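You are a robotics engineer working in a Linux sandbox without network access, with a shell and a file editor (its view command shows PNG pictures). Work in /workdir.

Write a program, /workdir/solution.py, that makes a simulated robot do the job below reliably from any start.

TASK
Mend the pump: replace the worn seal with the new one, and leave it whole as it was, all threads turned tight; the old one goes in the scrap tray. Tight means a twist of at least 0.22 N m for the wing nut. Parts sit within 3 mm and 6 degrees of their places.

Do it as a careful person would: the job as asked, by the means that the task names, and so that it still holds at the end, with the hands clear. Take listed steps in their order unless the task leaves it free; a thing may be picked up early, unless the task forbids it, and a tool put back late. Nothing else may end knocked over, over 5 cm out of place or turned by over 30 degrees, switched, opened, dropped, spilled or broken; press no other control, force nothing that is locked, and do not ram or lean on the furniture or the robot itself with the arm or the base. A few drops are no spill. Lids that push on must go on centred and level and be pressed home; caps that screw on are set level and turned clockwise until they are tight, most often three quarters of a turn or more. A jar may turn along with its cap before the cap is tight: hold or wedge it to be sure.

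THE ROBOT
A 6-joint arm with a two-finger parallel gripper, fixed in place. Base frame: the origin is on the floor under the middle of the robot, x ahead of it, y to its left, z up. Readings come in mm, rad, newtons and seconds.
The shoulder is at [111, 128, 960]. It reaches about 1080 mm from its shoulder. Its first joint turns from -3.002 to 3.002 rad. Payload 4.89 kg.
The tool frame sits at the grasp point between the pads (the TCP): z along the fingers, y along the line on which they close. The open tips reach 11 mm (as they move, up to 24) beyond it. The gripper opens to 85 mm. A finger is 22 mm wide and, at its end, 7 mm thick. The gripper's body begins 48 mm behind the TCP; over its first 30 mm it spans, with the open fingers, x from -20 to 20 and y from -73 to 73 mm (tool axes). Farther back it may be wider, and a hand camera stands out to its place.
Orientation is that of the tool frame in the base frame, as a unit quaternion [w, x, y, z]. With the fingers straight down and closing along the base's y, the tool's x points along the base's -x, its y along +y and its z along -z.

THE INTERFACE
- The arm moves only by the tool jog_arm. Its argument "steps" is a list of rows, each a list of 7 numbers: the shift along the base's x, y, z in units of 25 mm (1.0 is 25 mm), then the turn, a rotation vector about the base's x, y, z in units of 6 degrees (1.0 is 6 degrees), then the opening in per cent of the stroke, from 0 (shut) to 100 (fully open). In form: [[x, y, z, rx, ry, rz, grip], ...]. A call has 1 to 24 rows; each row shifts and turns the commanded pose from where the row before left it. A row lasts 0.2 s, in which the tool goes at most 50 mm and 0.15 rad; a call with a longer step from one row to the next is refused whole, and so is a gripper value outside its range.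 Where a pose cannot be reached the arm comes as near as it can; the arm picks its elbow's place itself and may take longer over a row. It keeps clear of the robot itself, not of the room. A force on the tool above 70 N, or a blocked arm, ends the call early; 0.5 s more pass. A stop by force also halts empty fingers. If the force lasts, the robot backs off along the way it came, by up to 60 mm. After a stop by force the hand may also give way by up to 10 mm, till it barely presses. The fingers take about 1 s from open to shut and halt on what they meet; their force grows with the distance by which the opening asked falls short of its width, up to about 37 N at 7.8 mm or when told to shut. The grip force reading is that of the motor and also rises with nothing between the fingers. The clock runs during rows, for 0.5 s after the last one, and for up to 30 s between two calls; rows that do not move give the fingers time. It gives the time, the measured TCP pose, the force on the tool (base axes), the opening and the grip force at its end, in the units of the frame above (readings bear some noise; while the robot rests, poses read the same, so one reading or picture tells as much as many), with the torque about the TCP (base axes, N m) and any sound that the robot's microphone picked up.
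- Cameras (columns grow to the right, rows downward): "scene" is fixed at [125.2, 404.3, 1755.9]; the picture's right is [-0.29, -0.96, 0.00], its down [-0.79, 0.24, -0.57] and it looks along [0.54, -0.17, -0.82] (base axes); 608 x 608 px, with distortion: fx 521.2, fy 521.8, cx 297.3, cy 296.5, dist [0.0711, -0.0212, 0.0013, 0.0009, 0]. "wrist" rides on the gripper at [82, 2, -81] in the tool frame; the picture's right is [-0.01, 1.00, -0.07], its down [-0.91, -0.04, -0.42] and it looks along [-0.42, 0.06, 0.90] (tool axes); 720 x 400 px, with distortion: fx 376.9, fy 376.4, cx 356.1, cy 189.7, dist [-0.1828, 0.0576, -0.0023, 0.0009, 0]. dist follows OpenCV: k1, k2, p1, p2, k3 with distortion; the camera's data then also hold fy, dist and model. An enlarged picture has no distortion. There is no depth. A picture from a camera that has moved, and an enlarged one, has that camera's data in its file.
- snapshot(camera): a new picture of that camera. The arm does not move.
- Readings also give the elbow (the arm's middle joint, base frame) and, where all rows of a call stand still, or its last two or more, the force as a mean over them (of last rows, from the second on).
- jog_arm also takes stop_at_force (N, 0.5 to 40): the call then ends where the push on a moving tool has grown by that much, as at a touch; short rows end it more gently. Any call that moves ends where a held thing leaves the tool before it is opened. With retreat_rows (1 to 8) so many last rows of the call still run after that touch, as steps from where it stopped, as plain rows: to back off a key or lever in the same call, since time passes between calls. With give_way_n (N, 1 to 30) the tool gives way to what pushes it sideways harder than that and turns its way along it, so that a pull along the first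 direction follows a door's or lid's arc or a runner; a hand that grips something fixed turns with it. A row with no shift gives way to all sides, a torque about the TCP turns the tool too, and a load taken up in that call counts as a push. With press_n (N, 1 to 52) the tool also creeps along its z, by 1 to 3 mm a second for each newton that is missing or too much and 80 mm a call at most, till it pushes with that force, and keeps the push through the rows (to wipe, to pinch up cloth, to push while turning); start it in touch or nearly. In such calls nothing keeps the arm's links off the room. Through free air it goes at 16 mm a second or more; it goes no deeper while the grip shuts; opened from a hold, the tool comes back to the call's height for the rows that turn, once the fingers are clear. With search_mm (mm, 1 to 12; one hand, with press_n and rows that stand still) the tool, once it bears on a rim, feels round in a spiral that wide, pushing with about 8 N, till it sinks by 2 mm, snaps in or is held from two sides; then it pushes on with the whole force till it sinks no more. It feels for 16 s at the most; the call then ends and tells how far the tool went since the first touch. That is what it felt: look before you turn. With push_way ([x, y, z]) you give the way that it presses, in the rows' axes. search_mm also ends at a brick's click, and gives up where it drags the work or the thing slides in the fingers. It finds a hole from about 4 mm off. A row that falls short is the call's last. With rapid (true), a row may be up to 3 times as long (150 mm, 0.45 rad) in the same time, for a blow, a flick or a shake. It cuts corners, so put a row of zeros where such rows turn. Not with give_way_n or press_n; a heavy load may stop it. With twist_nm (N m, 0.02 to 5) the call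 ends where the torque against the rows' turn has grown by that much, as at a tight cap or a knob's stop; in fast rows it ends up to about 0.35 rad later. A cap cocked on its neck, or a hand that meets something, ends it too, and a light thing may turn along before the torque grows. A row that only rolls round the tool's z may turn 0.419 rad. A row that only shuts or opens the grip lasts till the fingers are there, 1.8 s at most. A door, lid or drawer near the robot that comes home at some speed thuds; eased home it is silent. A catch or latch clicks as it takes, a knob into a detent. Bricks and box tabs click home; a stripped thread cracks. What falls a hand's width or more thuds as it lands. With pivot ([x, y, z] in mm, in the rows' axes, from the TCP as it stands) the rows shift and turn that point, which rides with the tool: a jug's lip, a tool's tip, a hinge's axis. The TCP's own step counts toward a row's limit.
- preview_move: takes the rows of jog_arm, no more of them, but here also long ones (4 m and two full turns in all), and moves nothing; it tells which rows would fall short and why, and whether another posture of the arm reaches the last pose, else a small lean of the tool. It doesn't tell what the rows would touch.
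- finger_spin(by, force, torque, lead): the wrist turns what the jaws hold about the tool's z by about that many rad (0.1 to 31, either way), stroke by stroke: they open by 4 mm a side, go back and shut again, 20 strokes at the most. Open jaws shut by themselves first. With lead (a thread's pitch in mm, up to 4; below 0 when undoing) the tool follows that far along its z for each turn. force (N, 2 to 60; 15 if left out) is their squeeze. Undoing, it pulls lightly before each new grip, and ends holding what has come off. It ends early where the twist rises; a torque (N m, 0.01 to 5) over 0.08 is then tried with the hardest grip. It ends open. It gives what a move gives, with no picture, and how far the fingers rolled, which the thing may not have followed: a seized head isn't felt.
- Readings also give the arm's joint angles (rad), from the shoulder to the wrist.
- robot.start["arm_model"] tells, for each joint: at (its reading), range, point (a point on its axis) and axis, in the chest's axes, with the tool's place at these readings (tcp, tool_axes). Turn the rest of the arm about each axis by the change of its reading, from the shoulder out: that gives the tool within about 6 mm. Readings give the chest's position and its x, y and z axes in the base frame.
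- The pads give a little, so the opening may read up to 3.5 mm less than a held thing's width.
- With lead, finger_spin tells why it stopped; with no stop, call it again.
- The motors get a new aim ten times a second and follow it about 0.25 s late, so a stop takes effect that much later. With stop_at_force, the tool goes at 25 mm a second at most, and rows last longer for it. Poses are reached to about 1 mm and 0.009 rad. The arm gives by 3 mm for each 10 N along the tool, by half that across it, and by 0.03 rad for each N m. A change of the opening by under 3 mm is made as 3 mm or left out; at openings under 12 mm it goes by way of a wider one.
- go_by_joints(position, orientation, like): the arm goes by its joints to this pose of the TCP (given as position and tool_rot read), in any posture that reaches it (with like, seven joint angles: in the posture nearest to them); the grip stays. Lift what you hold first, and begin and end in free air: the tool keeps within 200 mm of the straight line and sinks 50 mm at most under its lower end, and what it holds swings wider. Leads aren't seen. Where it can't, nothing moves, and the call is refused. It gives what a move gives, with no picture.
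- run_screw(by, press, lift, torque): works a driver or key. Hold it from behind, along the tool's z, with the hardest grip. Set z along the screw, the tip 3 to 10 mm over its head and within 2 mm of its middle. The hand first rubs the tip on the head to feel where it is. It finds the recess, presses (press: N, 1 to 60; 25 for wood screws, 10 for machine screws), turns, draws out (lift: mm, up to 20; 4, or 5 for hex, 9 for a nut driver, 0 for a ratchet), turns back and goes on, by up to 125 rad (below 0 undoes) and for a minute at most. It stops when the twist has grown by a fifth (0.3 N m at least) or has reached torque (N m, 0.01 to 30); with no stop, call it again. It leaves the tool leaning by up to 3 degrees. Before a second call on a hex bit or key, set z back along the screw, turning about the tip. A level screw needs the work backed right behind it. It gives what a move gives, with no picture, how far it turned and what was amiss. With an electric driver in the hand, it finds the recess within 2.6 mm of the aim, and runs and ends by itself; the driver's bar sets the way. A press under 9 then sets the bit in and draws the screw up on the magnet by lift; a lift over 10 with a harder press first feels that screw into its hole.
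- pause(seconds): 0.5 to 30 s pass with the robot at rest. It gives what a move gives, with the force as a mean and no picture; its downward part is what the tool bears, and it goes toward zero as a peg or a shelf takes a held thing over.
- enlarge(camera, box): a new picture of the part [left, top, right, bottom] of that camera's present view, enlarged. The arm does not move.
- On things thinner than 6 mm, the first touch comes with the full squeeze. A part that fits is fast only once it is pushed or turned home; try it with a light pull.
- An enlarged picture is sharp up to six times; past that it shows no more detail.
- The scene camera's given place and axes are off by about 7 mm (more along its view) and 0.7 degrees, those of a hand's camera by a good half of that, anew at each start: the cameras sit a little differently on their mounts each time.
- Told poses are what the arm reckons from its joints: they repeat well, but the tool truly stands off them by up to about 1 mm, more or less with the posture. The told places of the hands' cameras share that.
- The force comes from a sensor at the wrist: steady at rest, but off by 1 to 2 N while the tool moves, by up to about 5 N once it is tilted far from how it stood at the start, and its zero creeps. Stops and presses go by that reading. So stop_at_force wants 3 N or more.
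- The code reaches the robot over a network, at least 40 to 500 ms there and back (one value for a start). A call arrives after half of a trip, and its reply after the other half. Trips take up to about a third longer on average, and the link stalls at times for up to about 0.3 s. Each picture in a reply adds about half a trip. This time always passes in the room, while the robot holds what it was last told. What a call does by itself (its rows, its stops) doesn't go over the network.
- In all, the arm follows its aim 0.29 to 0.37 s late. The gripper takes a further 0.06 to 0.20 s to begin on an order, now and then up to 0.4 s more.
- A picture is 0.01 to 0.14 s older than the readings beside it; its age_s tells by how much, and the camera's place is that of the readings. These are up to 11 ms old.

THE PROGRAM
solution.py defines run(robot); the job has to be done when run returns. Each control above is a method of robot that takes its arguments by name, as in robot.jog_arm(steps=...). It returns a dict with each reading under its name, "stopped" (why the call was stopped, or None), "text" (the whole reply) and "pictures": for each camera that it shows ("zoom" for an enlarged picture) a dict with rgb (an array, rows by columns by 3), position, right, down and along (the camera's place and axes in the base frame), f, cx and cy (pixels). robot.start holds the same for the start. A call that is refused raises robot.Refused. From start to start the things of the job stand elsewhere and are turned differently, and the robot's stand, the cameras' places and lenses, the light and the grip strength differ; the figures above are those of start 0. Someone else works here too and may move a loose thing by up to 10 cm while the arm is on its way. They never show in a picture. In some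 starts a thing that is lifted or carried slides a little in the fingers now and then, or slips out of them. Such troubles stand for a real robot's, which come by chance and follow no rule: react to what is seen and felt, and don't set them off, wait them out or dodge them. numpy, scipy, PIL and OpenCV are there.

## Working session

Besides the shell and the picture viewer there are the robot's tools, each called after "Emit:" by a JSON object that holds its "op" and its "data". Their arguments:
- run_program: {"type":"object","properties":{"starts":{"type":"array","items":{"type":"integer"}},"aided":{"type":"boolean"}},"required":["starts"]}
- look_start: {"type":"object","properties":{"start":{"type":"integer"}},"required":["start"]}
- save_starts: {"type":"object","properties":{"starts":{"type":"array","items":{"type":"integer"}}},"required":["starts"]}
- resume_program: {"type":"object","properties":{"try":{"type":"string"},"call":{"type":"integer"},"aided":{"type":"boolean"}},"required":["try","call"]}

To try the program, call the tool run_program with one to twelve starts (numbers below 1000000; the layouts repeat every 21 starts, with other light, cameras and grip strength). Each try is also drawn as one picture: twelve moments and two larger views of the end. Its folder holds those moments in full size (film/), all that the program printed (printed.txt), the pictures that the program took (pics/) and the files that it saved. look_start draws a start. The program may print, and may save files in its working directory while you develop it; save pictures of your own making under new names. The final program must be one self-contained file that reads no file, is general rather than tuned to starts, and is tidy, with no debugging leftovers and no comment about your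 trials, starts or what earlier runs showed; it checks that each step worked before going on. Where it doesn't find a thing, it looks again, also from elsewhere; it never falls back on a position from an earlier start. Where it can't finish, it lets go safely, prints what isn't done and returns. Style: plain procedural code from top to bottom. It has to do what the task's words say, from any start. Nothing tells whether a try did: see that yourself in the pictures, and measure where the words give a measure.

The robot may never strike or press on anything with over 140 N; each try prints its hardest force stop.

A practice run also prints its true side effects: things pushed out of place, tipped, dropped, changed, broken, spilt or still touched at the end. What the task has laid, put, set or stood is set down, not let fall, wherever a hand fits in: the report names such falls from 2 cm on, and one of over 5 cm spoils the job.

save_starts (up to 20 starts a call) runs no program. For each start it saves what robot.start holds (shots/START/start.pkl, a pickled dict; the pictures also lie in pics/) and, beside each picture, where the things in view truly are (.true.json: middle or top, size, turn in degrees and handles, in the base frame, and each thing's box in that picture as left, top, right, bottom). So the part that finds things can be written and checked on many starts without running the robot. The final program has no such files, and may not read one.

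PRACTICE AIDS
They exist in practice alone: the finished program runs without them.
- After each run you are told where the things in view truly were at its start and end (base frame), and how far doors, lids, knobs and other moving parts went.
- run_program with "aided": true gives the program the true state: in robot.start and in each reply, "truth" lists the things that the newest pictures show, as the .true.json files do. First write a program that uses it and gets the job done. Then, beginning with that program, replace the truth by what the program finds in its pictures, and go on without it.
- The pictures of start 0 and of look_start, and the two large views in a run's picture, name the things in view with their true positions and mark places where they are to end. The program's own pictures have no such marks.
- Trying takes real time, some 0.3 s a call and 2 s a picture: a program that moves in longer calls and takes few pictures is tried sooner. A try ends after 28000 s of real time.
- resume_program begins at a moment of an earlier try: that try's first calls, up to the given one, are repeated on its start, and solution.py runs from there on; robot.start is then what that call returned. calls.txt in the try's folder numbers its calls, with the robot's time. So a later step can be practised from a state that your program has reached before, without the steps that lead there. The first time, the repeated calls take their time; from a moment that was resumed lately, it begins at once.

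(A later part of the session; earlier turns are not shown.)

```bash
cd /workdir && cat src/g_handle.py
```

```text
# ---------------------------------------------------------------- seeing parts

def is_small(part):
    return part["radius"] < 25


def picture_of(part, pose, margin):
    return close_up(pose[:3] + 0.6 * part["height"] * axes_of(pose)[:, 2], part["radius"] + margin)


def all_turns(shape, pose, step):
    """The pose at evenly spread turns, as far as they make the shape look different."""
    return [turned(pose, angle) for angle in np.arange(-shape["repeat"] / 2, (shape["repeat"] + step) / 2, step)]


def others(part, places=("pump", "loose", "tray")):
    return [other for other in work["parts"].values() if other["place"] in places and other["name"] != part["name"]]


def taken_places(part, level):
    return [other["pose"] for other in others(part) if abs(other["pose"][2] - level) < 12]


def standing_pose(part, view, pose, reach):
    """The best match for the part on its foot within reach mm of this pose."""
    shape, taken = part["shape"], taken_places(part, pose[2])
    if reach > 5:
        pose = np.append(search([view], shape, all_turns(shape, pose, 0.25), reach, 0.8, taken)[:3], pose[3:])
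        pose = search([view], shape, all_turns(shape, pose, 0.04), 0.5, 0.5)
    else:
        pose = search([view], shape, [pose], reach, 0.6)
    return fit([view], shape, pose, [2, 2, 0, 0, 0, 0.2, 0], 1.3)


def lying_pose(part, view, place, reach, side):
    """The best match for the part on that side within reach mm of this place."""
    (tilt, height, rolls), scale = side, part["pose"][6]
    guesses = [np.array([*(place - 0.45 * part["height"] * np.sin(tilt) * heading(way) + height * scale * UP),
                         *(tilt * heading(way + TURN / 4))[:2], way + TURN / 4 + roll, scale])
               for roll in rolls for way in np.arange(0, TURN, TURN / 36)]
    step = 1 if is_small(part) else 2
    pose = search([view], part["shape"], guesses, reach, step, taken_places(part, place[2]))
    return fit([view], part["shape"], pose, [2, 2, 1, 0.2, 0.2, 0.2, 0], 2 * step)


def recognise(part, reach):
    """Looks for the part standing within reach mm of where it is thought to be, and corrects its pose."""
    view = picture_of(part, part["pose"], reach + 4)
    pose = standing_pose(part, view, part["pose"], reach)
    if support([view], part["shape"], pose) < 0.4:
        return False
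    part["pose"] = pose
    return True


def recognise_fallen(part, place, reach):
    """Looks for the part, any way up, within reach mm of a place on some surface, and notes its pose."""
    shape, upright = part["shape"], np.array([*place, 0, 0, *part["pose"][5:]])
    view, least = picture_of(part, upright, reach + 4), 0.5 if is_small(part) else 0.35
    pose = standing_pose(part, view, upright, reach)
    if certainty(view, shape, pose) < least:
        pose = max((lying_pose(part, view, place, reach, side) for side in shape["sides"]),
                   key=lambda pose: certainty(view, shape, pose), default=pose)
    if certainty(view, shape, pose) < least:
        return False
    part["pose"], part["floor"] = pose, place[2]
    if shape is CASING and not lies(part):
        part["pose"] = spout_right([view], pose, 0)
    return True


def lies(part):
    return np.hypot(*part["pose"][3:5]) > 0.45


def find_on_pump(part, least=0.45):
    """Looks for the part anywhere along its shaft or stud, and notes its pose."""
    shape, seat, entry = part["shape"], seat_of(part), entry_of(part)
    views = [picture_of(part, raised(seat, entry / 2), 4 + entry / 2)]
    poses = all_turns(shape, seat, 0.17) if shape is NUT else [seat]
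    guesses = [raised(pose, height) for height in np.arange(-1, entry + 1) for pose in poses]
    pose = fit(views, shape, search(views, shape, guesses, 0, 0.8), [0.05, 0.05, 2, 0, 0, 0.1, 0], 1.2)
    if support(views, shape, pose, 0.7) < least:
        return False
    part["pose"], part["place"] = pose if shape is NUT or pose[2] > seat[2] + 3 else seat, "pump"
    return True


def find_perched(part):
    """Looks for the part caught askew on the tips of the shaft and the studs, and notes its pose."""
    shape, top = part["shape"], raised(seat_of(part), entry_of(part))
    view = picture_of(part, top, 25)
    tilts = [np.zeros(3)] + [tilt * heading(way) for tilt in (0.16, 0.32) for way in np.arange(0, TURN, 0.13 / tilt)]
    guesses = [top + [0, 0, height, *tilt, 0] for height in range(-2, 15, 4) for tilt in tilts]
    pose = fit([view], shape, search([view], shape, guesses, 28, 1), [2, 2, 2, 0.1, 0.1, 0.2, 0], 2)
    if certainty(view, shape, pose) < 0.55 or pose[2] < top[2] - 4 - 25 * np.hypot(*pose[3:5]):
        return False
    part["pose"], part["floor"], part["place"] = pose, pose[2], "loose"
    return True


def obstacles(but):
    """Upright cylinders (x, y, top, radius) round the pump, the parts on the table and what the fingers have felt."""
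    pump = work["pump"]
    pieces = [((0, 0, 121), 71), ((52, 0, 105), 36), ((0, 0, 121), 58), ((0, 0, 153), 15), ((0, 0, SHAFT_TOP), 6)]
    pieces += [(stud + STUD_TOP * UP, 3) for stud in STUDS]
    if work["parts"]["casing"]["place"] == "pump":
        pieces += [((0, 0, 176), 52), ((0, 0, INLET_TOP), 21), ((-65, 0, 166), 21)]
        pieces += [(stud + 199 * UP, 18) for stud in STUDS]
    found = [(*placed(pump, top), radius * pump[6]) for top, radius in pieces]
    found += [(*(part["pose"][:3] + part["height"] * UP), part["radius"]) for part in others(but, ("loose", "tray"))]
    return np.array(found + but["felt"])


def spot_strays(part, view, last):
    """Places where this view shows something of the part's size that is not accounted for, the likeliest first."""
    level = work["table"] + part["height"] / 2
    rgb, seen = from_above(view, level)
    for x, y, top, radius in obstacles(part):
        for share in np.linspace(0, max(top - level, 0) / (view["eye"][2] - level), 8):
            seen &= apart(GRID + share * (view["eye"] - GRID), np.array([x, y])) > 0.85 * radius
    size = min(part["radius"], 55)
    change = np.log((rgb + 10) / (cv2.medianBlur(rgb.astype(np.uint8), 2 * int(2 * size / CELL) + 1) + 10.0))
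    odd = np.clip(np.abs(change.mean(2)) + 2 * np.ptp(change, axis=2) - 0.2, 0, 0.6) * (seen & work["bench"])
    likely = (0.25 + 0.75 * ring_mean(work["bare"], 0, size)) / (1 + apart(GRID, last) / 400)
    places = peaks(ring_mean(odd, 0, size) * likely * seen, 10, size + 12, 0.025)
    return [place + (work["tray"][2] if apart(place, work["tray"]) < 52 else work["table"]) * UP for place in places]


def places_to_look(part, last):
    """Moves the hand about and yields the places in its sight, each with a reach, where a lost part may be."""
    arm["opening"] = FULL_OPENING
    deck = SEAT["nut"] if work["parts"]["casing"]["place"] == "pump" else SEAT["casing"]
    tried = []
    for view in itertools.chain(look_round(last), sweep(680, 0)):
        places = [place for place in spot_strays(part, view, last) if sum(apart(place, old) < 12 for old in tried) < 2]
        tried += places[:4]
        for place in places[:4]:
            yield place, 8 + part["radius"] / 2
        if is_small(part) and max(apart(last, work["pump"]), apart(arm["position"], work["pump"]) - 60) < 110:
            yield placed(work["pump"], deck * UP), 60


def find_again(part):
    """Looks for a part that fell or was moved: on its shaft or stud if it was lost near them, then round about."""
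    last = part["pose"].copy()
    if apart(last, work["pump"]) < 120:
        go_over_pump()
        track_pump(5)
        # The seal on the shaft looks somewhat like the spring, and a nut on its thread like one on the stud's tip.
        least = 0.62 if part["shape"] is SPRING else 0.45
        if (part["shape"] is not NUT and find_perched(part)) or find_on_pump(part, least):
            return
    if not any(recognise_fallen(part, place, reach) for place, reach in places_to_look(part, last)):
        part["pose"], work["pump lost"] = last, True
        raise RuntimeError(f"the {part['name']} was not found")
    part["place"] = "pump" if np.linalg.norm(under(part) - seat_of(part)[:3]) < 5 else "loose"


# ---------------------------------------------------------------- handling parts

CRAMPED = 1000


def awkwardness(position, axes, part):
    """A cost for a hand pose by the table: over CRAMPED if it may brush something, infinite if it cannot be."""
    stretch, normal, _ = arm_plane(position, axes[:, 2])
    roll = roll_of(position, axes)
    # A hand that leans far across the forearm would meet it.
    if not 240 < stretch <= REACH or abs(roll) > ROLL_LIMIT or axes[:, 2] @ normal < -0.5:
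        return np.inf
    centres, radii = arm_balls(position, axes)
    things, heights = obstacles(part), centres[:, 2] - radii - work["table"]
    beside, over = apart(centres[:, None], things) - things[:, 3], centres[:, None, 2] - things[:, 2]
    # The finger tips pass under the first two things, the flange and the terminal box.
    beside[heights + 2 * radii < 40, :2] = np.inf
    room = (np.hypot(beside.clip(0), over.clip(0)).min(1) - radii).min()
    if room < -8 or heights[radii > 21].min() < 2:
        return np.inf
    room = min(room, heights[radii > 21].min())
    low = cells_of(centres[(heights < 150) & (radii > 40) & (apart(centres, position) > 60)])
    over_things = np.sum(work["bench"][low] & ~work["bare"][low])
    inward = max(axes[:, 2] @ np.cross(UP, normal), 0)
    return (CRAMPED * (room < 2) + 4 * max(25 - room, 0) + 20 * over_things + 5 * abs(roll)
            + 60 * np.arccos(min(-axes[2, 2], 1)) + 300 * inward)


def hand_for(part, pose):
    """The hand pose that puts the held part at this pose."""
    offset, axes = part["hold"]
    hand = axes_of(pose) @ axes.T
    return pose[:3] - hand @ offset, hand


def pose_from(foot, axes, scale):
    lean = np.cross(UP, axes[:, 2])
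    tilt = lean * np.arctan2(np.linalg.norm(lean), axes[2, 2]) / max(np.linalg.norm(lean), 1e-9)
    level = rot(-tilt) @ axes
    return np.array([*foot, *tilt[:2], np.arctan2(level[1, 0], level[0, 0]), scale])


def held_pose(part):
    offset, axes = part["hold"]
    return pose_from(arm["position"] + arm["axes"] @ offset, arm["axes"] @ axes, part["pose"][6])


def note_hold(part, pose):
    part["hold"] = (pose[:3] - arm["position"]) @ arm["axes"], arm["axes"].T @ axes_of(pose)
    part["place"], part["felt"] = "hand", []


def gripping(part):
    return 0.7 * part["width"] < arm["width"] < part["width"] + 4


def slid_pose(part, views, shape):
    """The best match for a held part that may have slid and swung in the fingers."""
    pose = held_pose(part)
    pads = pose[:3] + (part["tips"] + 5) * axes_of(pose)[:, 2]
    swings = [rot(angle * arm["axes"][:, 1]) for angle in np.arange(-4, 5) * 0.07]
    turns = np.arange(-2, 3) * 0.06 if shape["repeat"] else [0]
    guesses = [turned(pose_from(pads + swing @ (pose[:3] - pads) - drop * UP, swing @ axes_of(pose), pose[6]), turn)
               for swing in swings for drop in (0, 3, 6) for turn in turns]
    return fit(views, shape, search(views, shape, guesses, 6, 0.6), [1, 1, 2, 0.05, 0.05, 0.1, 0], 1.2)


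def look_in_hand(part, just_gripped=False):
    """Measures how the part sits in the fingers. False if it cannot be made out."""
    pose, shape = held_pose(part), part["shape"]
    views = [picture_of(part, pose, 9)]
    if shape is SEAL:
        squash = min((arm["width"] + 0.5) / part["width"], 1)
        shape = dict(shape, edges=shape["edges"] * [1, squash, 1, 1, squash, 1])
    guesses = [turned(pose, yaw) for yaw in (np.arange(-5, 6) * 0.09 if shape is NUT else [0])]
    pose = fit(views, shape, search(views, shape, guesses, 1.5, 0.3), [0.3, 0.3, 0.05, 0.01, 0.01, 0.1, 0], 0.8)
    match = support(views, shape, pose)
    if just_gripped:
        part["match"] = match
    elif match < 0.7 * part["match"]:
        slid = slid_pose(part, views, shape)
        match, pose = max((match, pose), (support(views, shape, slid), slid), key=lambda trial: trial[0])
    if match > 0.35:
        note_hold(part, pose)
    return match > 0.35


def require_square(part):
    """Makes sure that the part sits straight enough in the fingers to be fitted; a nut also has to turn true."""
    offset, axes = part["hold"]
    aside, tilt = (1.5, 0.06) if part["shape"] is NUT else (7, 0.16)
    if np.hypot(*offset[:2]) > aside + tilt * part["tips"] or np.hypot(*axes[:2, 2]) > tilt or not gripping(part):
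        raise RuntimeError(f"the {part['name']} sits askew in the fingers")


def open_width(part):
    return part["width"] + (17 if part["shape"] is NUT else 14)


def release(part, place):
    part["place"] = place
    set_opening(min(max(open_width(part), arm["width"] + 12), FULL_OPENING))


def grip_at(part, axes):
    """The hand pose with these axes that grips the part; a leaning hand keeps its lower corner as high."""
    ahead = (13 if part["kind"] == "nut" else 4) * np.hypot(*axes[:2, 2])
    pads = part["pose"][:3] + (part["tips"] + 5) * axes_of(part["pose"])[:, 2]
    corner = 11 * abs(axes[:, 0] @ axes_of(part["pose"])[:, 2])
    tips = pads + (corner - 5) * UP + ahead * axes[:, 2] * [1, 1, 0]
    if tips[2] < work["table"] + 40:
        into_base = 58 * work["pump"][6] + 11 - apart(tips, work["pump"])
        tips += max(into_base, 0) * unit((tips - work["pump"][:3]) * [1, 1, 0])
    return tips - tip_depth(part["width"]) * axes[:, 2], axes


def grip_on_table(part, limit=CRAMPED):
    """The best hand pose for a part on the table, upright if that can be, else leaning. None if there is no room."""
    turns = np.arange(0, TURN, np.pi if part["shape"]["repeat"] else TURN / 72)
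    if not is_small(part):
        # The casing and the impeller fit one way round, so the grip has to leave the wrist some travel over the pump.
        rolls = np.array([roll_of(seat_of(part)[:3], pointing_down(work["pump"][5] + turn)) for turn in turns])
        turns += rolls - rolls.clip(-2.6, 2.6)
    for leans in ([0], np.arange(-1.15, 1.16, 0.05)):
        grips = [grip_at(part, pointing_down(part["pose"][5] + turn) @ rot([0, lean, 0]))
                 for turn in turns for lean in leans]
        costs = [awkwardness(*grip, part) for grip in grips]
        if min(costs) < limit:
            return grips[int(np.argmin(costs))]
    return None


def require_seen(part, seen):
    if not seen:
        part["place"] = "lost"
        raise RuntimeError(f"the {part['name']} is not where it was")


def come_down(part, position, axes):
    """Lowers the open fingers toward a part; where they meet something, the next try keeps away."""
    if touches(position, axes, 5, 8):
        tips = [arm["position"] + axes @ [0, side * (arm["width"] / 2 + 8), tip_depth(arm["width"])] for side in (1, -1)]
        part["felt"] += [(*tip, 0) for tip in tips]
        raise RuntimeError(f"the fingers met something beside the {part['name']}")


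def approach(part, grip):
    """Feels its way down to 50 mm short of this hand pose."""
    if not grip:
        raise RuntimeError(f"the {part['name']} cannot be reached")
    hover, axes = grip[0] - 50 * grip[1][:, 2], grip[1]
    entry = backed_off(hover, axes)
    arm["opening"] = max(open_width(part), 46)
    travel(np.append(entry[:2], max(entry[2], work["top"] + 47)), axes)
    if entry is not hover:
        come_down(part, entry, axes)
    come_down(part, hover, axes)


def grasp(part, axes):
    """Comes down round the part, looks at it once more and shuts the fingers, which centre and square it."""
    position = grip_at(part, axes)[0]
    arm["opening"] = open_width(part)
    move(position + (part["height"] - part["tips"] + 6) * UP, axes)
    come_down(part, position, axes)
    require_seen(part, recognise(part, 3))
    settle(*grip_at(part, axes), 0.5)
    set_opening(0)
    # A grip on its wing is enough to take a nut to where there is more room.
    require_seen(part, arm["width"] > 2 if part["shape"] is NUT else gripping(part))
    foot, axes, across = part["pose"][:3], axes_of(part["pose"]), arm["axes"][:, 1]
    squared = rot(np.cross(across, axes[:, 2]) * (axes[:, 2] @ across)) @ axes
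    pose = pose_from(foot - across * ((foot - arm["position"]) @ across), squared, part["pose"][6])
    if not part["shape"]["repeat"]:
        pose[5] = np.arctan2(arm["axes"][1, 1], arm["axes"][0, 1]) + TURN / 4
    note_hold(part, pose)
    look_in_hand(part, just_gripped=True)


def pick_up(part):
    approach(part, grip_on_table(part))
    require_seen(part, recognise(part, 14))
    grip = grip_on_table(part) or grip_at(part, arm["aim_axes"])
    if np.linalg.norm(rotvec(grip[1] @ arm["axes"].T)) > 0.7:
        approach(part, grip)
    grasp(part, grip[1])
    rise(20, pace=10)


def free_spot(part):
    """A pose on the bare table for the held part, near the pump and away from the edge, with room for the arm."""
    room = ndimage.distance_transform_edt(work["bare"]) * CELL
    room = np.minimum(room, apart(GRID, work["tray"]) - 80)
    for x, y, _, radius in obstacles(part):
        room = np.minimum(room, apart(GRID, np.array([x, y])) - radius)
    room -= part["radius"]
    edge = ndimage.distance_transform_edt(work["bench"]) * CELL
    cost = apart(GRID, work["pump"]) - 4 * np.minimum(room, 45) - 2 * np.minimum(edge, 140)
    cost += 80 * np.maximum(22 + 10 * lies(part) - room, 0)
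    usable = (room > 0) & (apart(GRID, work["pump"]) > 140 + 60 * lies(part))
    nearest, farthest = (580, 835) if lies(part) else (465, 865)
    usable &= (apart(GRID, SHOULDER) > nearest) & (apart(GRID, SHOULDER) < farthest)
    best = np.inf, None
    for place in peaks(np.where(usable, -cost, -1e4), 150, 24, -1e4):
        if cost[cells_of(place)] > best[0]:
            break
        for yaw in np.arange(0, TURN, TURN / 24):
            pose = np.array([*place[:2], work["table"], 0, 0, yaw, part["pose"][6]])
            effort = awkwardness(*hand_for(part, pose), part)
            if effort < CRAMPED and cost[cells_of(place)] + 2 * effort < best[0]:
                best = cost[cells_of(place)] + 2 * effort, pose
    if best[1] is None:
        raise RuntimeError(f"there is no room to put the {part['name']} down")
    return best[1]


def carry(part, pose):
    offset, axes = part["hold"]
    travel(*hand_for(part, pose), hanging=np.linalg.norm(offset) + part["radius"] * np.hypot(*axes[:2, 2]))


def set_down(part, pose):
    """Stands the held part at this pose, feeling for the surface before letting go."""
    position, axes = hand_for(part, pose)
    carry(part, raised(pose, 40))
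    look_in_hand(part)
    # In a makeshift grip a part's height is less sure, and so is how it will stand.
    doubt, place = (7, "loose") if gripping(part) else (25, "lost")
    felt = touches(position + 6 * UP, axes, 5, 6) or touches(position - doubt * UP, axes, 1.5, 4.5)
    if not felt or held_pose(part)[2] > pose[2] + doubt + 3:
        work["bare"] &= apart(GRID, pose) > 60
        raise RuntimeError(f"the surface under the {part['name']} was not felt where it should be")
    part["pose"] = np.array([*held_pose(part)[:2], pose[2], 0, 0, *held_pose(part)[5:]])
    release(part, place)
    rise(35, pace=20)


def park(part):
    set_down(part, free_spot(part))


def under(part):
    """The point of the surface under the middle of a part, however it lies."""
    middle = part["pose"][:3] + 0.45 * part["height"] * axes_of(part["pose"])[:, 2]
    return np.append(middle[:2], part["floor"] if lies(part) else part["pose"][2])


def tipping_grip(part):
    """The upright hand pose across a part on its side that leaves its foot standing out from the fingers."""
    tilt, way = np.hypot(*part["pose"][3:5]), np.arctan2(-part["pose"][3], part["pose"][4])
    tips = under(part) + max(0.5 * part["height"], 8) * np.sin(tilt) * heading(way)
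    position = tips + tip_depth(2 * part["radius"]) * UP
    return position, rolled(position, -UP, np.clip(roll_of(position, pointing_down(way)), -3, 3))


def rearrange(part):
    """Takes a part that cannot be gripped properly to a free spot, if possible tipping it back onto its foot."""
    tipping = lies(part) and awkwardness(*tipping_grip(part), part) < CRAMPED
    lump = dict(part, shape={"repeat": 0}, pose=np.array([*under(part), 0, 0, 0, part["pose"][6]]))
    grip = tipping_grip(part) if tipping else grip_on_table(lump) or grip_on_table(lump, np.inf)
    approach(part, grip)
    recognise_fallen(part, under(part), 12)
    position, axes = grip
    position, lump["pose"][:3] = position + under(part) - lump["pose"][:3], under(part)
    come_down(part, position + 6 * UP, axes)
    if touches(position - 10 * lies(part) * UP, axes, 1.5, 5):
        rise(2.5)
    set_opening(0)
    require_seen(part, arm["width"] > 2)
    note_hold(part, lump["pose"])
    part["match"] = 0
    if tipping and lies(part):
        # From its side a part is tipped until it drops onto its foot; a nut on its wings first goes onto its side.
        tilt = np.hypot(*part["pose"][3:5])
        lean = min(tilt, 1.2) if tilt < 1.83 else 0.55
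        part["hold"] = part["hold"][0] - [apart(part["pose"], under(part)), 0, 0], rot([0, -lean, 0]) @ part["hold"][1]
    rise(20, pace=10)
    park(part)
    part["place"] = "lost"


def ear_grip(casing):
    """The hand pose on a high ear of the upturned casing from which it can be turned the farthest, or None."""
    pose = casing["pose"]
    frame, handy = axes_of(pose), UP + 0.3 * unit(SHOULDER - pose[:3])
    ears = sorted(unit(STUDS) @ frame.T, key=lambda ear: -ear @ handy)
    for ear, angle in itertools.product(ears, np.linspace(1.6, 0, 17)):
        axes = np.column_stack([ear, np.cross(frame[:, 2], ear), frame[:, 2]]) @ rot([0, -angle, 0])
        pads = placed(pose, 25 * UP) + (53 * pose[6] + 11 * np.abs(ear @ axes).sum()) * ear
        position = pads - (tip_depth(20) - 11) * axes[:, 2]
        if axes[2, 2] < -0.4 and awkwardness(position, axes, casing) < 160:
            return position, axes
    return None


def turn_over(casing):
    """Lets the upturned casing down onto its foot, or, where the wrist cannot, first turns an ear toward the robot."""
    grip = ear_grip(casing)
    approach(casing, grip)
    come_down(casing, *grip)
    set_opening(0)
    require_seen(casing, arm["width"] > 12)
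    note_hold(casing, casing["pose"])
    # These axes, in the hand's frame, are to stand level on the table when the casing is let go.
    level = rot([0, np.pi - 1.15, 0]) if casing["hold"][1][2, 2] < 0.4 else arm["axes"].T
    points = (placed(casing["pose"], CASING["edges"][:, :3]) - arm["position"]) @ arm["axes"] @ level
    casing["hold"], casing["match"] = (level @ [*points[:, :2].mean(0), points[:, 2].min()], level), 0
    rise(20, pace=10)
    park(casing)
```

```bash
cd /workdir && cat src/e_survey.py && sed -n 1,200p src/f_find.py | grep -n "def " ; ls runs/043_start112 ; wc -l runs/043_start112/calls.txt
```

```text
# ---------------------------------------------------------------- the table

CELL = 4.0
GRID = np.stack(np.meshgrid(np.arange(100, 1300, CELL), np.arange(-900, 1100, CELL), [0.0], indexing="ij"), -1)[:, :, 0]
BENCH_HEIGHTS = np.arange(700.0, 781.0, 10.0)


def redness(rgb):
    return (rgb[..., 0] - rgb[..., 1] - np.abs(rgb[..., 1] - rgb[..., 2])) / (rgb[..., 0] + 10)


def is_blue(rgb):
    return (rgb[..., 2] > 1.7 * rgb[..., 0] + 8) & (rgb[..., 2] > 1.25 * rgb[..., 1] + 4)


def is_teal(rgb):
    return (np.minimum(rgb[..., 1], 1.25 * rgb[..., 2]) > 1.4 * rgb[..., 0] + 3) & ~is_blue(rgb)


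def cells_of(places):
    return tuple(np.clip(np.round((places - GRID[0, 0])[..., :2] / CELL).astype(int), 0, np.array(GRID.shape[:2]) - 1).T)


def from_above(view, z):
    """The view laid onto the level grid at height z, and where it is valid."""
    return sample(view["rgb"], project(view, GRID + z * UP)).astype(np.float32), in_sight(view, GRID + z * UP)


def ring_mean(image, inner, outer):
    span = np.arange(-int(outer / CELL), int(outer / CELL) + 1) * CELL
    radius = np.hypot(span, span[:, None])
    kernel = ((radius >= inner) & (radius <= outer)).astype(np.float32)
    return cv2.filter2D(image.astype(np.float32), -1, kernel / kernel.sum())


def peaks(score, count, spacing, least):
    score, found = score.copy(), []
    while len(found) < count and score.max() > least:
        found.append(GRID[np.unravel_index(score.argmax(), score.shape)].copy())
        score[apart(GRID, found[-1]) < spacing] = least
    return found


def sweep(radius, shift):
    """Yields wide views from high up, along an arc in front of the robot."""
    arm["opening"] = FULL_OPENING
    move(np.append(arm["aim"][:2], max(arm["aim"][2], SHOULDER[2] + 90)))
    for azimuth in np.arange(-0.65, 1.2, 0.36) + shift:
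        position = SHOULDER + radius * heading(azimuth) + 220 * UP
        move(position, rot(0.1 * heading(azimuth - TURN / 4)) @ pointing_down(azimuth + np.pi))
        yield snapshot()


def spot_pump(views):
    """Rough poses of what looks like the pump, a dark disc over a teal flange, the likeliest first."""
    level = BENCH_HEIGHTS.mean()
    likeness = np.zeros(GRID.shape[:2])
    for view in views:
        rgb, seen = from_above(view, level + 170)
        dark = seen & (rgb.max(2) < 0.6 * np.percentile(view["rgb"].max(2), 85)) & (rgb.max(2) < 1.5 * rgb.min(2) + 8)
        rgb, seen = from_above(view, level + 115)
        likeness += ring_mean(dark, 0, 45) ** 2 * np.minimum(ring_mean(seen & is_teal(rgb), 48, 75), 0.25)
    found = []
    for place in peaks(likeness, 3, 80, 0.03):
        near = sorted(views, key=lambda view: apart(view["eye"], place))[:3]
        guesses = [np.array([*place[:2], z, 0, 0, 0, scale]) for z in BENCH_HEIGHTS for scale in (0.86, 0.92, 0.98, 1.05)]
        pose = fit(near, WHOLE_PUMP, search(near, WHOLE_PUMP, guesses, 30, 3), [5, 5, 10, 0, 0, 0, 0.04], 5)
        found.append((support(near, WHOLE_PUMP, pose, 1.5), pose))
    return [pose for _, pose in sorted(found, key=lambda item: -item[0])]


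def spot_tray(views):
    """The middle of the red tray's floor, or None. Glare may pale it, so several shades are tried."""
    best, place = 0.6, None
    for view, shade in itertools.product(views, (0.12, 0.2, 0.3, 0.4)):
        rgb, seen = from_above(view, work["table"] + 20)
        red = (seen & (redness(rgb) > shade) & (apart(GRID, work["pump"]) < 650)).astype(np.uint8)
        for outline in cv2.findContours(cv2.morphologyEx(red, cv2.MORPH_OPEN, np.ones((3, 3))), cv2.RETR_EXTERNAL,
                                        cv2.CHAIN_APPROX_SIMPLE)[0]:
            middle, sides, _ = cv2.minAreaRect(outline)
            match = (cv2.contourArea(outline) / max(sides[0] * sides[1], 1)
                     - np.abs(np.sort(sides) * CELL / [95, 125] - 1).sum())
            if match > best:
                best, place = match, GRID[0, 0] + [CELL * middle[1], CELL * middle[0], work["table"] + 4]
    return place


def spot_blue(views):
    """Places of blue patches of the seal's size, the likeliest first."""
    likeness = np.zeros(GRID.shape[:2])
    for view in views:
        rgb, seen = from_above(view, work["table"] + 10)
        blue = seen & is_blue(rgb)
        likeness += np.maximum(ring_mean(blue, 0, 14) - 2 * ring_mean(blue, 22, 32), 0)
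    return peaks(likeness * (apart(GRID, work["pump"]) < 550), 3, 40, 0.25)


def bare_table(views):
    """The cells that have the table top's colour in every view that shows them."""
    bare, count = np.ones(GRID.shape[:2], bool), np.zeros(GRID.shape[:2])
    laid = [from_above(view, work["table"]) for view in views]
    tints = [np.diff(np.log(cv2.medianBlur(rgb, 3) + 10), axis=2) for rgb, _ in laid]
    near = apart(GRID, work["pump"]) < 220
    samples = np.vstack([tint[seen & near] for tint, (_, seen) in zip(tints, laid)])
    wood = np.median(samples[samples.sum(1) < np.median(samples.sum(1))], axis=0)
    for tint, (_, seen) in zip(tints, laid):
        bare &= ~seen | (np.linalg.norm(tint - wood, axis=2) < 0.07 + 0.2 * np.linalg.norm(wood))
        count += seen
    labels, _ = ndimage.label(ndimage.binary_opening(ndimage.binary_closing(bare & (count > 1)), iterations=3))
    sizes = np.append(0, np.bincount(labels.ravel())[1:])
    return (sizes > sizes.max() / 6)[labels]


def table_top(bare):
    """The cells of the whole table top, including those that things cover or hide."""
    hull = cv2.convexHull(cv2.findNonZero(bare.astype(np.uint8)))
    return cv2.fillConvexPoly(np.zeros(bare.shape, np.uint8), hull, 1) > 0
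8:def new_part(name, kind, shape, width, tips, radius, height, pin=(0, 0, 0)):
18:def seat_of(part):
23:def entry_of(part):
28:def turned(pose, angle):
32:def raised(pose, height):
36:def circle_pump(pose):
51:def calibrate(views, poses):
71:def stud_marks(nut_heights):
79:def best_yaw(views, marks, pose):
86:def spout_right(views, pose, height):
96:def touch_inlet(pose):
112:def measure_pump(rough):
138:def find_work():
156:def look_round(place):
165:def find_tray():
176:def note_pump(pose):
184:def match_pump(view, reach, step):
195:def track_pump(reach):
calls.txt
film
film.png
pics
printed.txt
solution.py
1240 runs/043_start112/calls.txt
```

```bash
cd /workdir && cat tmp/ends.py && python3 tmp/ends.py '043_*' && cat tmp/dv.py tmp/t43.py tmp/mk.py
```

```text
exec(open('/workdir/tmp/dv.py').read())
A=[];B=[]
def sq(im):
    h,w=im.shape[:2]; return cv2.resize(im[:,(w-h)//2:(w+h)//2],(200,200),interpolation=cv2.INTER_AREA)
for d in sorted(glob.glob('/workdir/runs/'+sys.argv[1])):
    s=d.split('start')[1]
    P=sorted(glob.glob(f'{d}/pics/*.png'),key=lambda f:(int(os.path.basename(f).split('_')[0]),f))
    k=len(P)-2
    while 'wrist' in P[k]: k-=1
    A.append(label(sq(cv2.imread(P[k])),s)); J=json.load(open(P[k][:-4]+'.json'))
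    C=[sq(cv2.imread(f)) for f in P if 'zoom' in f and np.linalg.norm(np.array(json.load(open(f[:-4]+'.json'))['position'])-J['position'])<6]
    B.append(label(max(C,key=lambda im:is_blue(im[60:140,60:140,::-1].astype(float)).mean()),s))
mont([x for p in zip(B,A) for x in p],min(8,2*len(A)))
import pickle, json, glob, os, sys, time
for _f in sorted(glob.glob('/workdir/src/[a-y]_*.py')): exec(compile(open(_f).read(),_f,'exec'))
np.set_printoptions(precision=2,suppress=True,linewidth=200)
def quat(q): return Rotation.from_quat([q[1],q[2],q[3],q[0]]).as_matrix()
def V(r,p): return make_view(p,np.array(r['position']),quat(r['tool_rot']),r['width'])
def load(s): return pickle.load(open(sorted(glob.glob(f'/workdir/runs/*_start{s}/data.pkl'))[0],'rb'))
def true_pump(tr):
    mo=[t for t in tr if 'motor' in t['name']][0]; k=mo['size'][2]/185; y=np.radians(mo['yaw']+90)
    c=np.array(mo['centre'])-3.6*k*heading(y)
    n=[t['centre'] for t in tr if t['name']=='wing nut']
    if len(n)==3 and np.hypot(*(np.mean(n,0)-c)[:2])<2: c=(c+3*np.mean(n,0))/4
    return np.array([c[0],c[1],mo['foot_top_z'][0],0,0,y,k])
def draw(view,shape,pose,im=None,z=2,col=(0,0,255)):
    if im is None: im=cv2.resize(view['rgb'][...,::-1],None,fx=z,fy=z,interpolation=cv2.INTER_CUBIC).copy()
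    e=visible_edges(view,shape,pose)
    for u in project(view,placed(pose,e[:,:3])): cv2.circle(im,tuple(int(x) for x in np.round(((u+0.5)*z-0.5)*8)),9,col,-1,cv2.LINE_AA,3)
    return im
def crop(view,im,X,h,z=2,size=None):
    u=(project(view,np.array(X))+0.5)*z; h=int(h*pixels_per_mm(view,X)*z)
    c=cv2.getRectSubPix(im,(2*h,2*h),(float(u[0]),float(u[1])))
    return cv2.resize(c,(size,size),interpolation=cv2.INTER_AREA if size<2*h else cv2.INTER_CUBIC) if size else c
def mont(ims,cols,out='/workdir/tmp/m.png'):
    h=max(i.shape[0] for i in ims); w=max(i.shape[1] for i in ims); M=np.zeros((-(-len(ims)//cols)*h,cols*w,3),np.uint8)
    for k,i in enumerate(ims): M[k//cols*h:k//cols*h+i.shape[0],k%cols*w:k%cols*w+i.shape[1]]=i
    cv2.imwrite(out,M)
def fileview(path):
    j=json.load(open(path[:-4]+'.json')); j['rgb']=cv2.imread(path)[...,::-1].copy(); return j
def devcal(s):
    D=load(s); vs=[V(*x) for x in D['cal']]; t=true_pump(D['start']['truth']); arm['bias']=np.zeros(6); sh=WHOLE_PUMP
    A=[];b=[]
    for v in vs:
        q=search([v],sh,[t],12,1); X=placed(q,[0,0,200]); d=unit(X-v['eye']); M=np.eye(3)-np.outer(d,d)
        A.append(np.hstack([M,-M@v['axes'].T])); b.append(M@(X-placed(t,[0,0,200])))
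    x=np.linalg.lstsq(np.vstack(A+[np.diag([.01,.01,.02,.2,.2,.2])]),np.concatenate(b+[np.zeros(6)]),rcond=None)[0]
    p=t.copy(); p[:3]+=x[:3]; arm['bias'][:3]=x[3:]
    p=fit(vs,sh,p,[1,1,3,0,0,0,0.01],2,[1,1,1,.001,.001,.001])
    p=fit(vs,sh,p,[5,5,5,0,0,0,0.05],0.8,[4,4,4,.008,.008,.008])
    dz=t[2]+150*t[6]-p[2]-150*p[6]; p[2]+=dz; arm['bias'][:3]+=vs[0]['axes']@(-dz*vs[0]['hand'][1][:,2])
    p=fit(vs,sh,p,[5,5,0,0,0,0,0],0.8,[4,4,4,.008,.008,.008])
    return p,vs
def runview(run,n):
    d=glob.glob(f'/workdir/runs/{run}')[0]
    pic,P,R,w,b,tr=pickle.load(open(f'{d}/v/{n:03d}.pkl','rb')); L=sorted(int(f[:-4]) for f in os.listdir(f'{d}/v')); pic['rgb']=cv2.imread(sorted(glob.glob(f'{d}/pics/*.png'),key=lambda f:(int(os.path.basename(f).split('_')[0]),f))[L.index(n)-len(L)])[...,::-1].copy()
    arm['bias']=b; v=make_view(pic,P,R,w); v['truth']=tr; v['n']=n; return v
def sees(run):
    out=[]; f=open(glob.glob(f'/workdir/runs/{run}')[0]+'/sees.pkl','rb')
    while True:
        try: out.append(pickle.load(f))
        except EOFError: return out
def label(im,t): cv2.putText(im,t,(4,14),0,0.45,(0,255,255),1,cv2.LINE_AA); return im
exec(open('/workdir/tmp/dv.py').read())
def ld(r,k):
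    i,n,a,w=pickle.load(open(f'/workdir/runs/{r}/ck{k:02d}.pkl','rb')); work.clear(); work.update(w); arm.update(a)
    for p in work['parts'].values(): p['shape']=globals()[p['kind'].upper()]
    return i,n,a,w
if __name__=='__main__':
    r='039_start71'; X=np.array([490,358,748.6]); ld(r,5); c=work['parts']['casing']
    for n in (233,239,245,260):
        v=runview(r,n); t=time.time()
        ps=[lying_pose(c,v,X if n>233 else np.array([720,330,748.6]),49,s) for s in CASING['sides']]
        print(n,[(round(np.hypot(*p[3:5]),2),round(certainty(v,CASING,p),2)) for p in ps],time.time()-t)
    c['pose']=ps[2]; c['floor']=748.6; c['place']='loose'
    g=ear_grip(c); print(g,arm_plane(g[0],g[1][:,2]),roll_of(*g),awkwardness(*g,c),np.arccos(g[1][:,2]@axes_of(c['pose'])[:,2]))
    # upright supports, old against new
    out=[]
    for r in ('039_start83','039_start88','037_start79'):
        for n,name,sh,p,s in sees(r):
            if name=='CASING' and s>0.3:
                v=runview(r,n); out.append((n,s,support([v],CASING,p),certainty(v,sh,p),certainty(v,CASING,p),len(visible_edges(v,sh,p)),len(visible_edges(v,CASING,p))))
    print(np.array(out)[:26])
    r='039_start92'; ld(r,9); s=work['parts']['new seal']
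    lump=dict(s,shape={'repeat':0},pose=np.array([782.05,26.21,747.99,0,0,0,s['pose'][6]]))
    g=grip_on_table(lump); print(g,awkwardness(*g,lump),roll_of(*g))
# usage: mk.py run checkpoint call part x y z  -> resume state with that part lost
import sys
__name__='x'
exec(open('/workdir/tmp/t43.py').read())
r,k,call,name=sys.argv[1],int(sys.argv[2]),int(sys.argv[3]),sys.argv[4]
i,n,a,w=ld(r,k); p=w['parts'][name]; p['place']='lost'; p['pose'][:3]=[float(x) for x in sys.argv[5:8]]
a['aim']=None; a['opening']=17
pickle.dump((i,call,a,w),open('/workdir/tmp/ckx.pkl','wb')); open('/workdir/tmp/resume.txt','w').write('/workdir/tmp/ckx.pkl')
```

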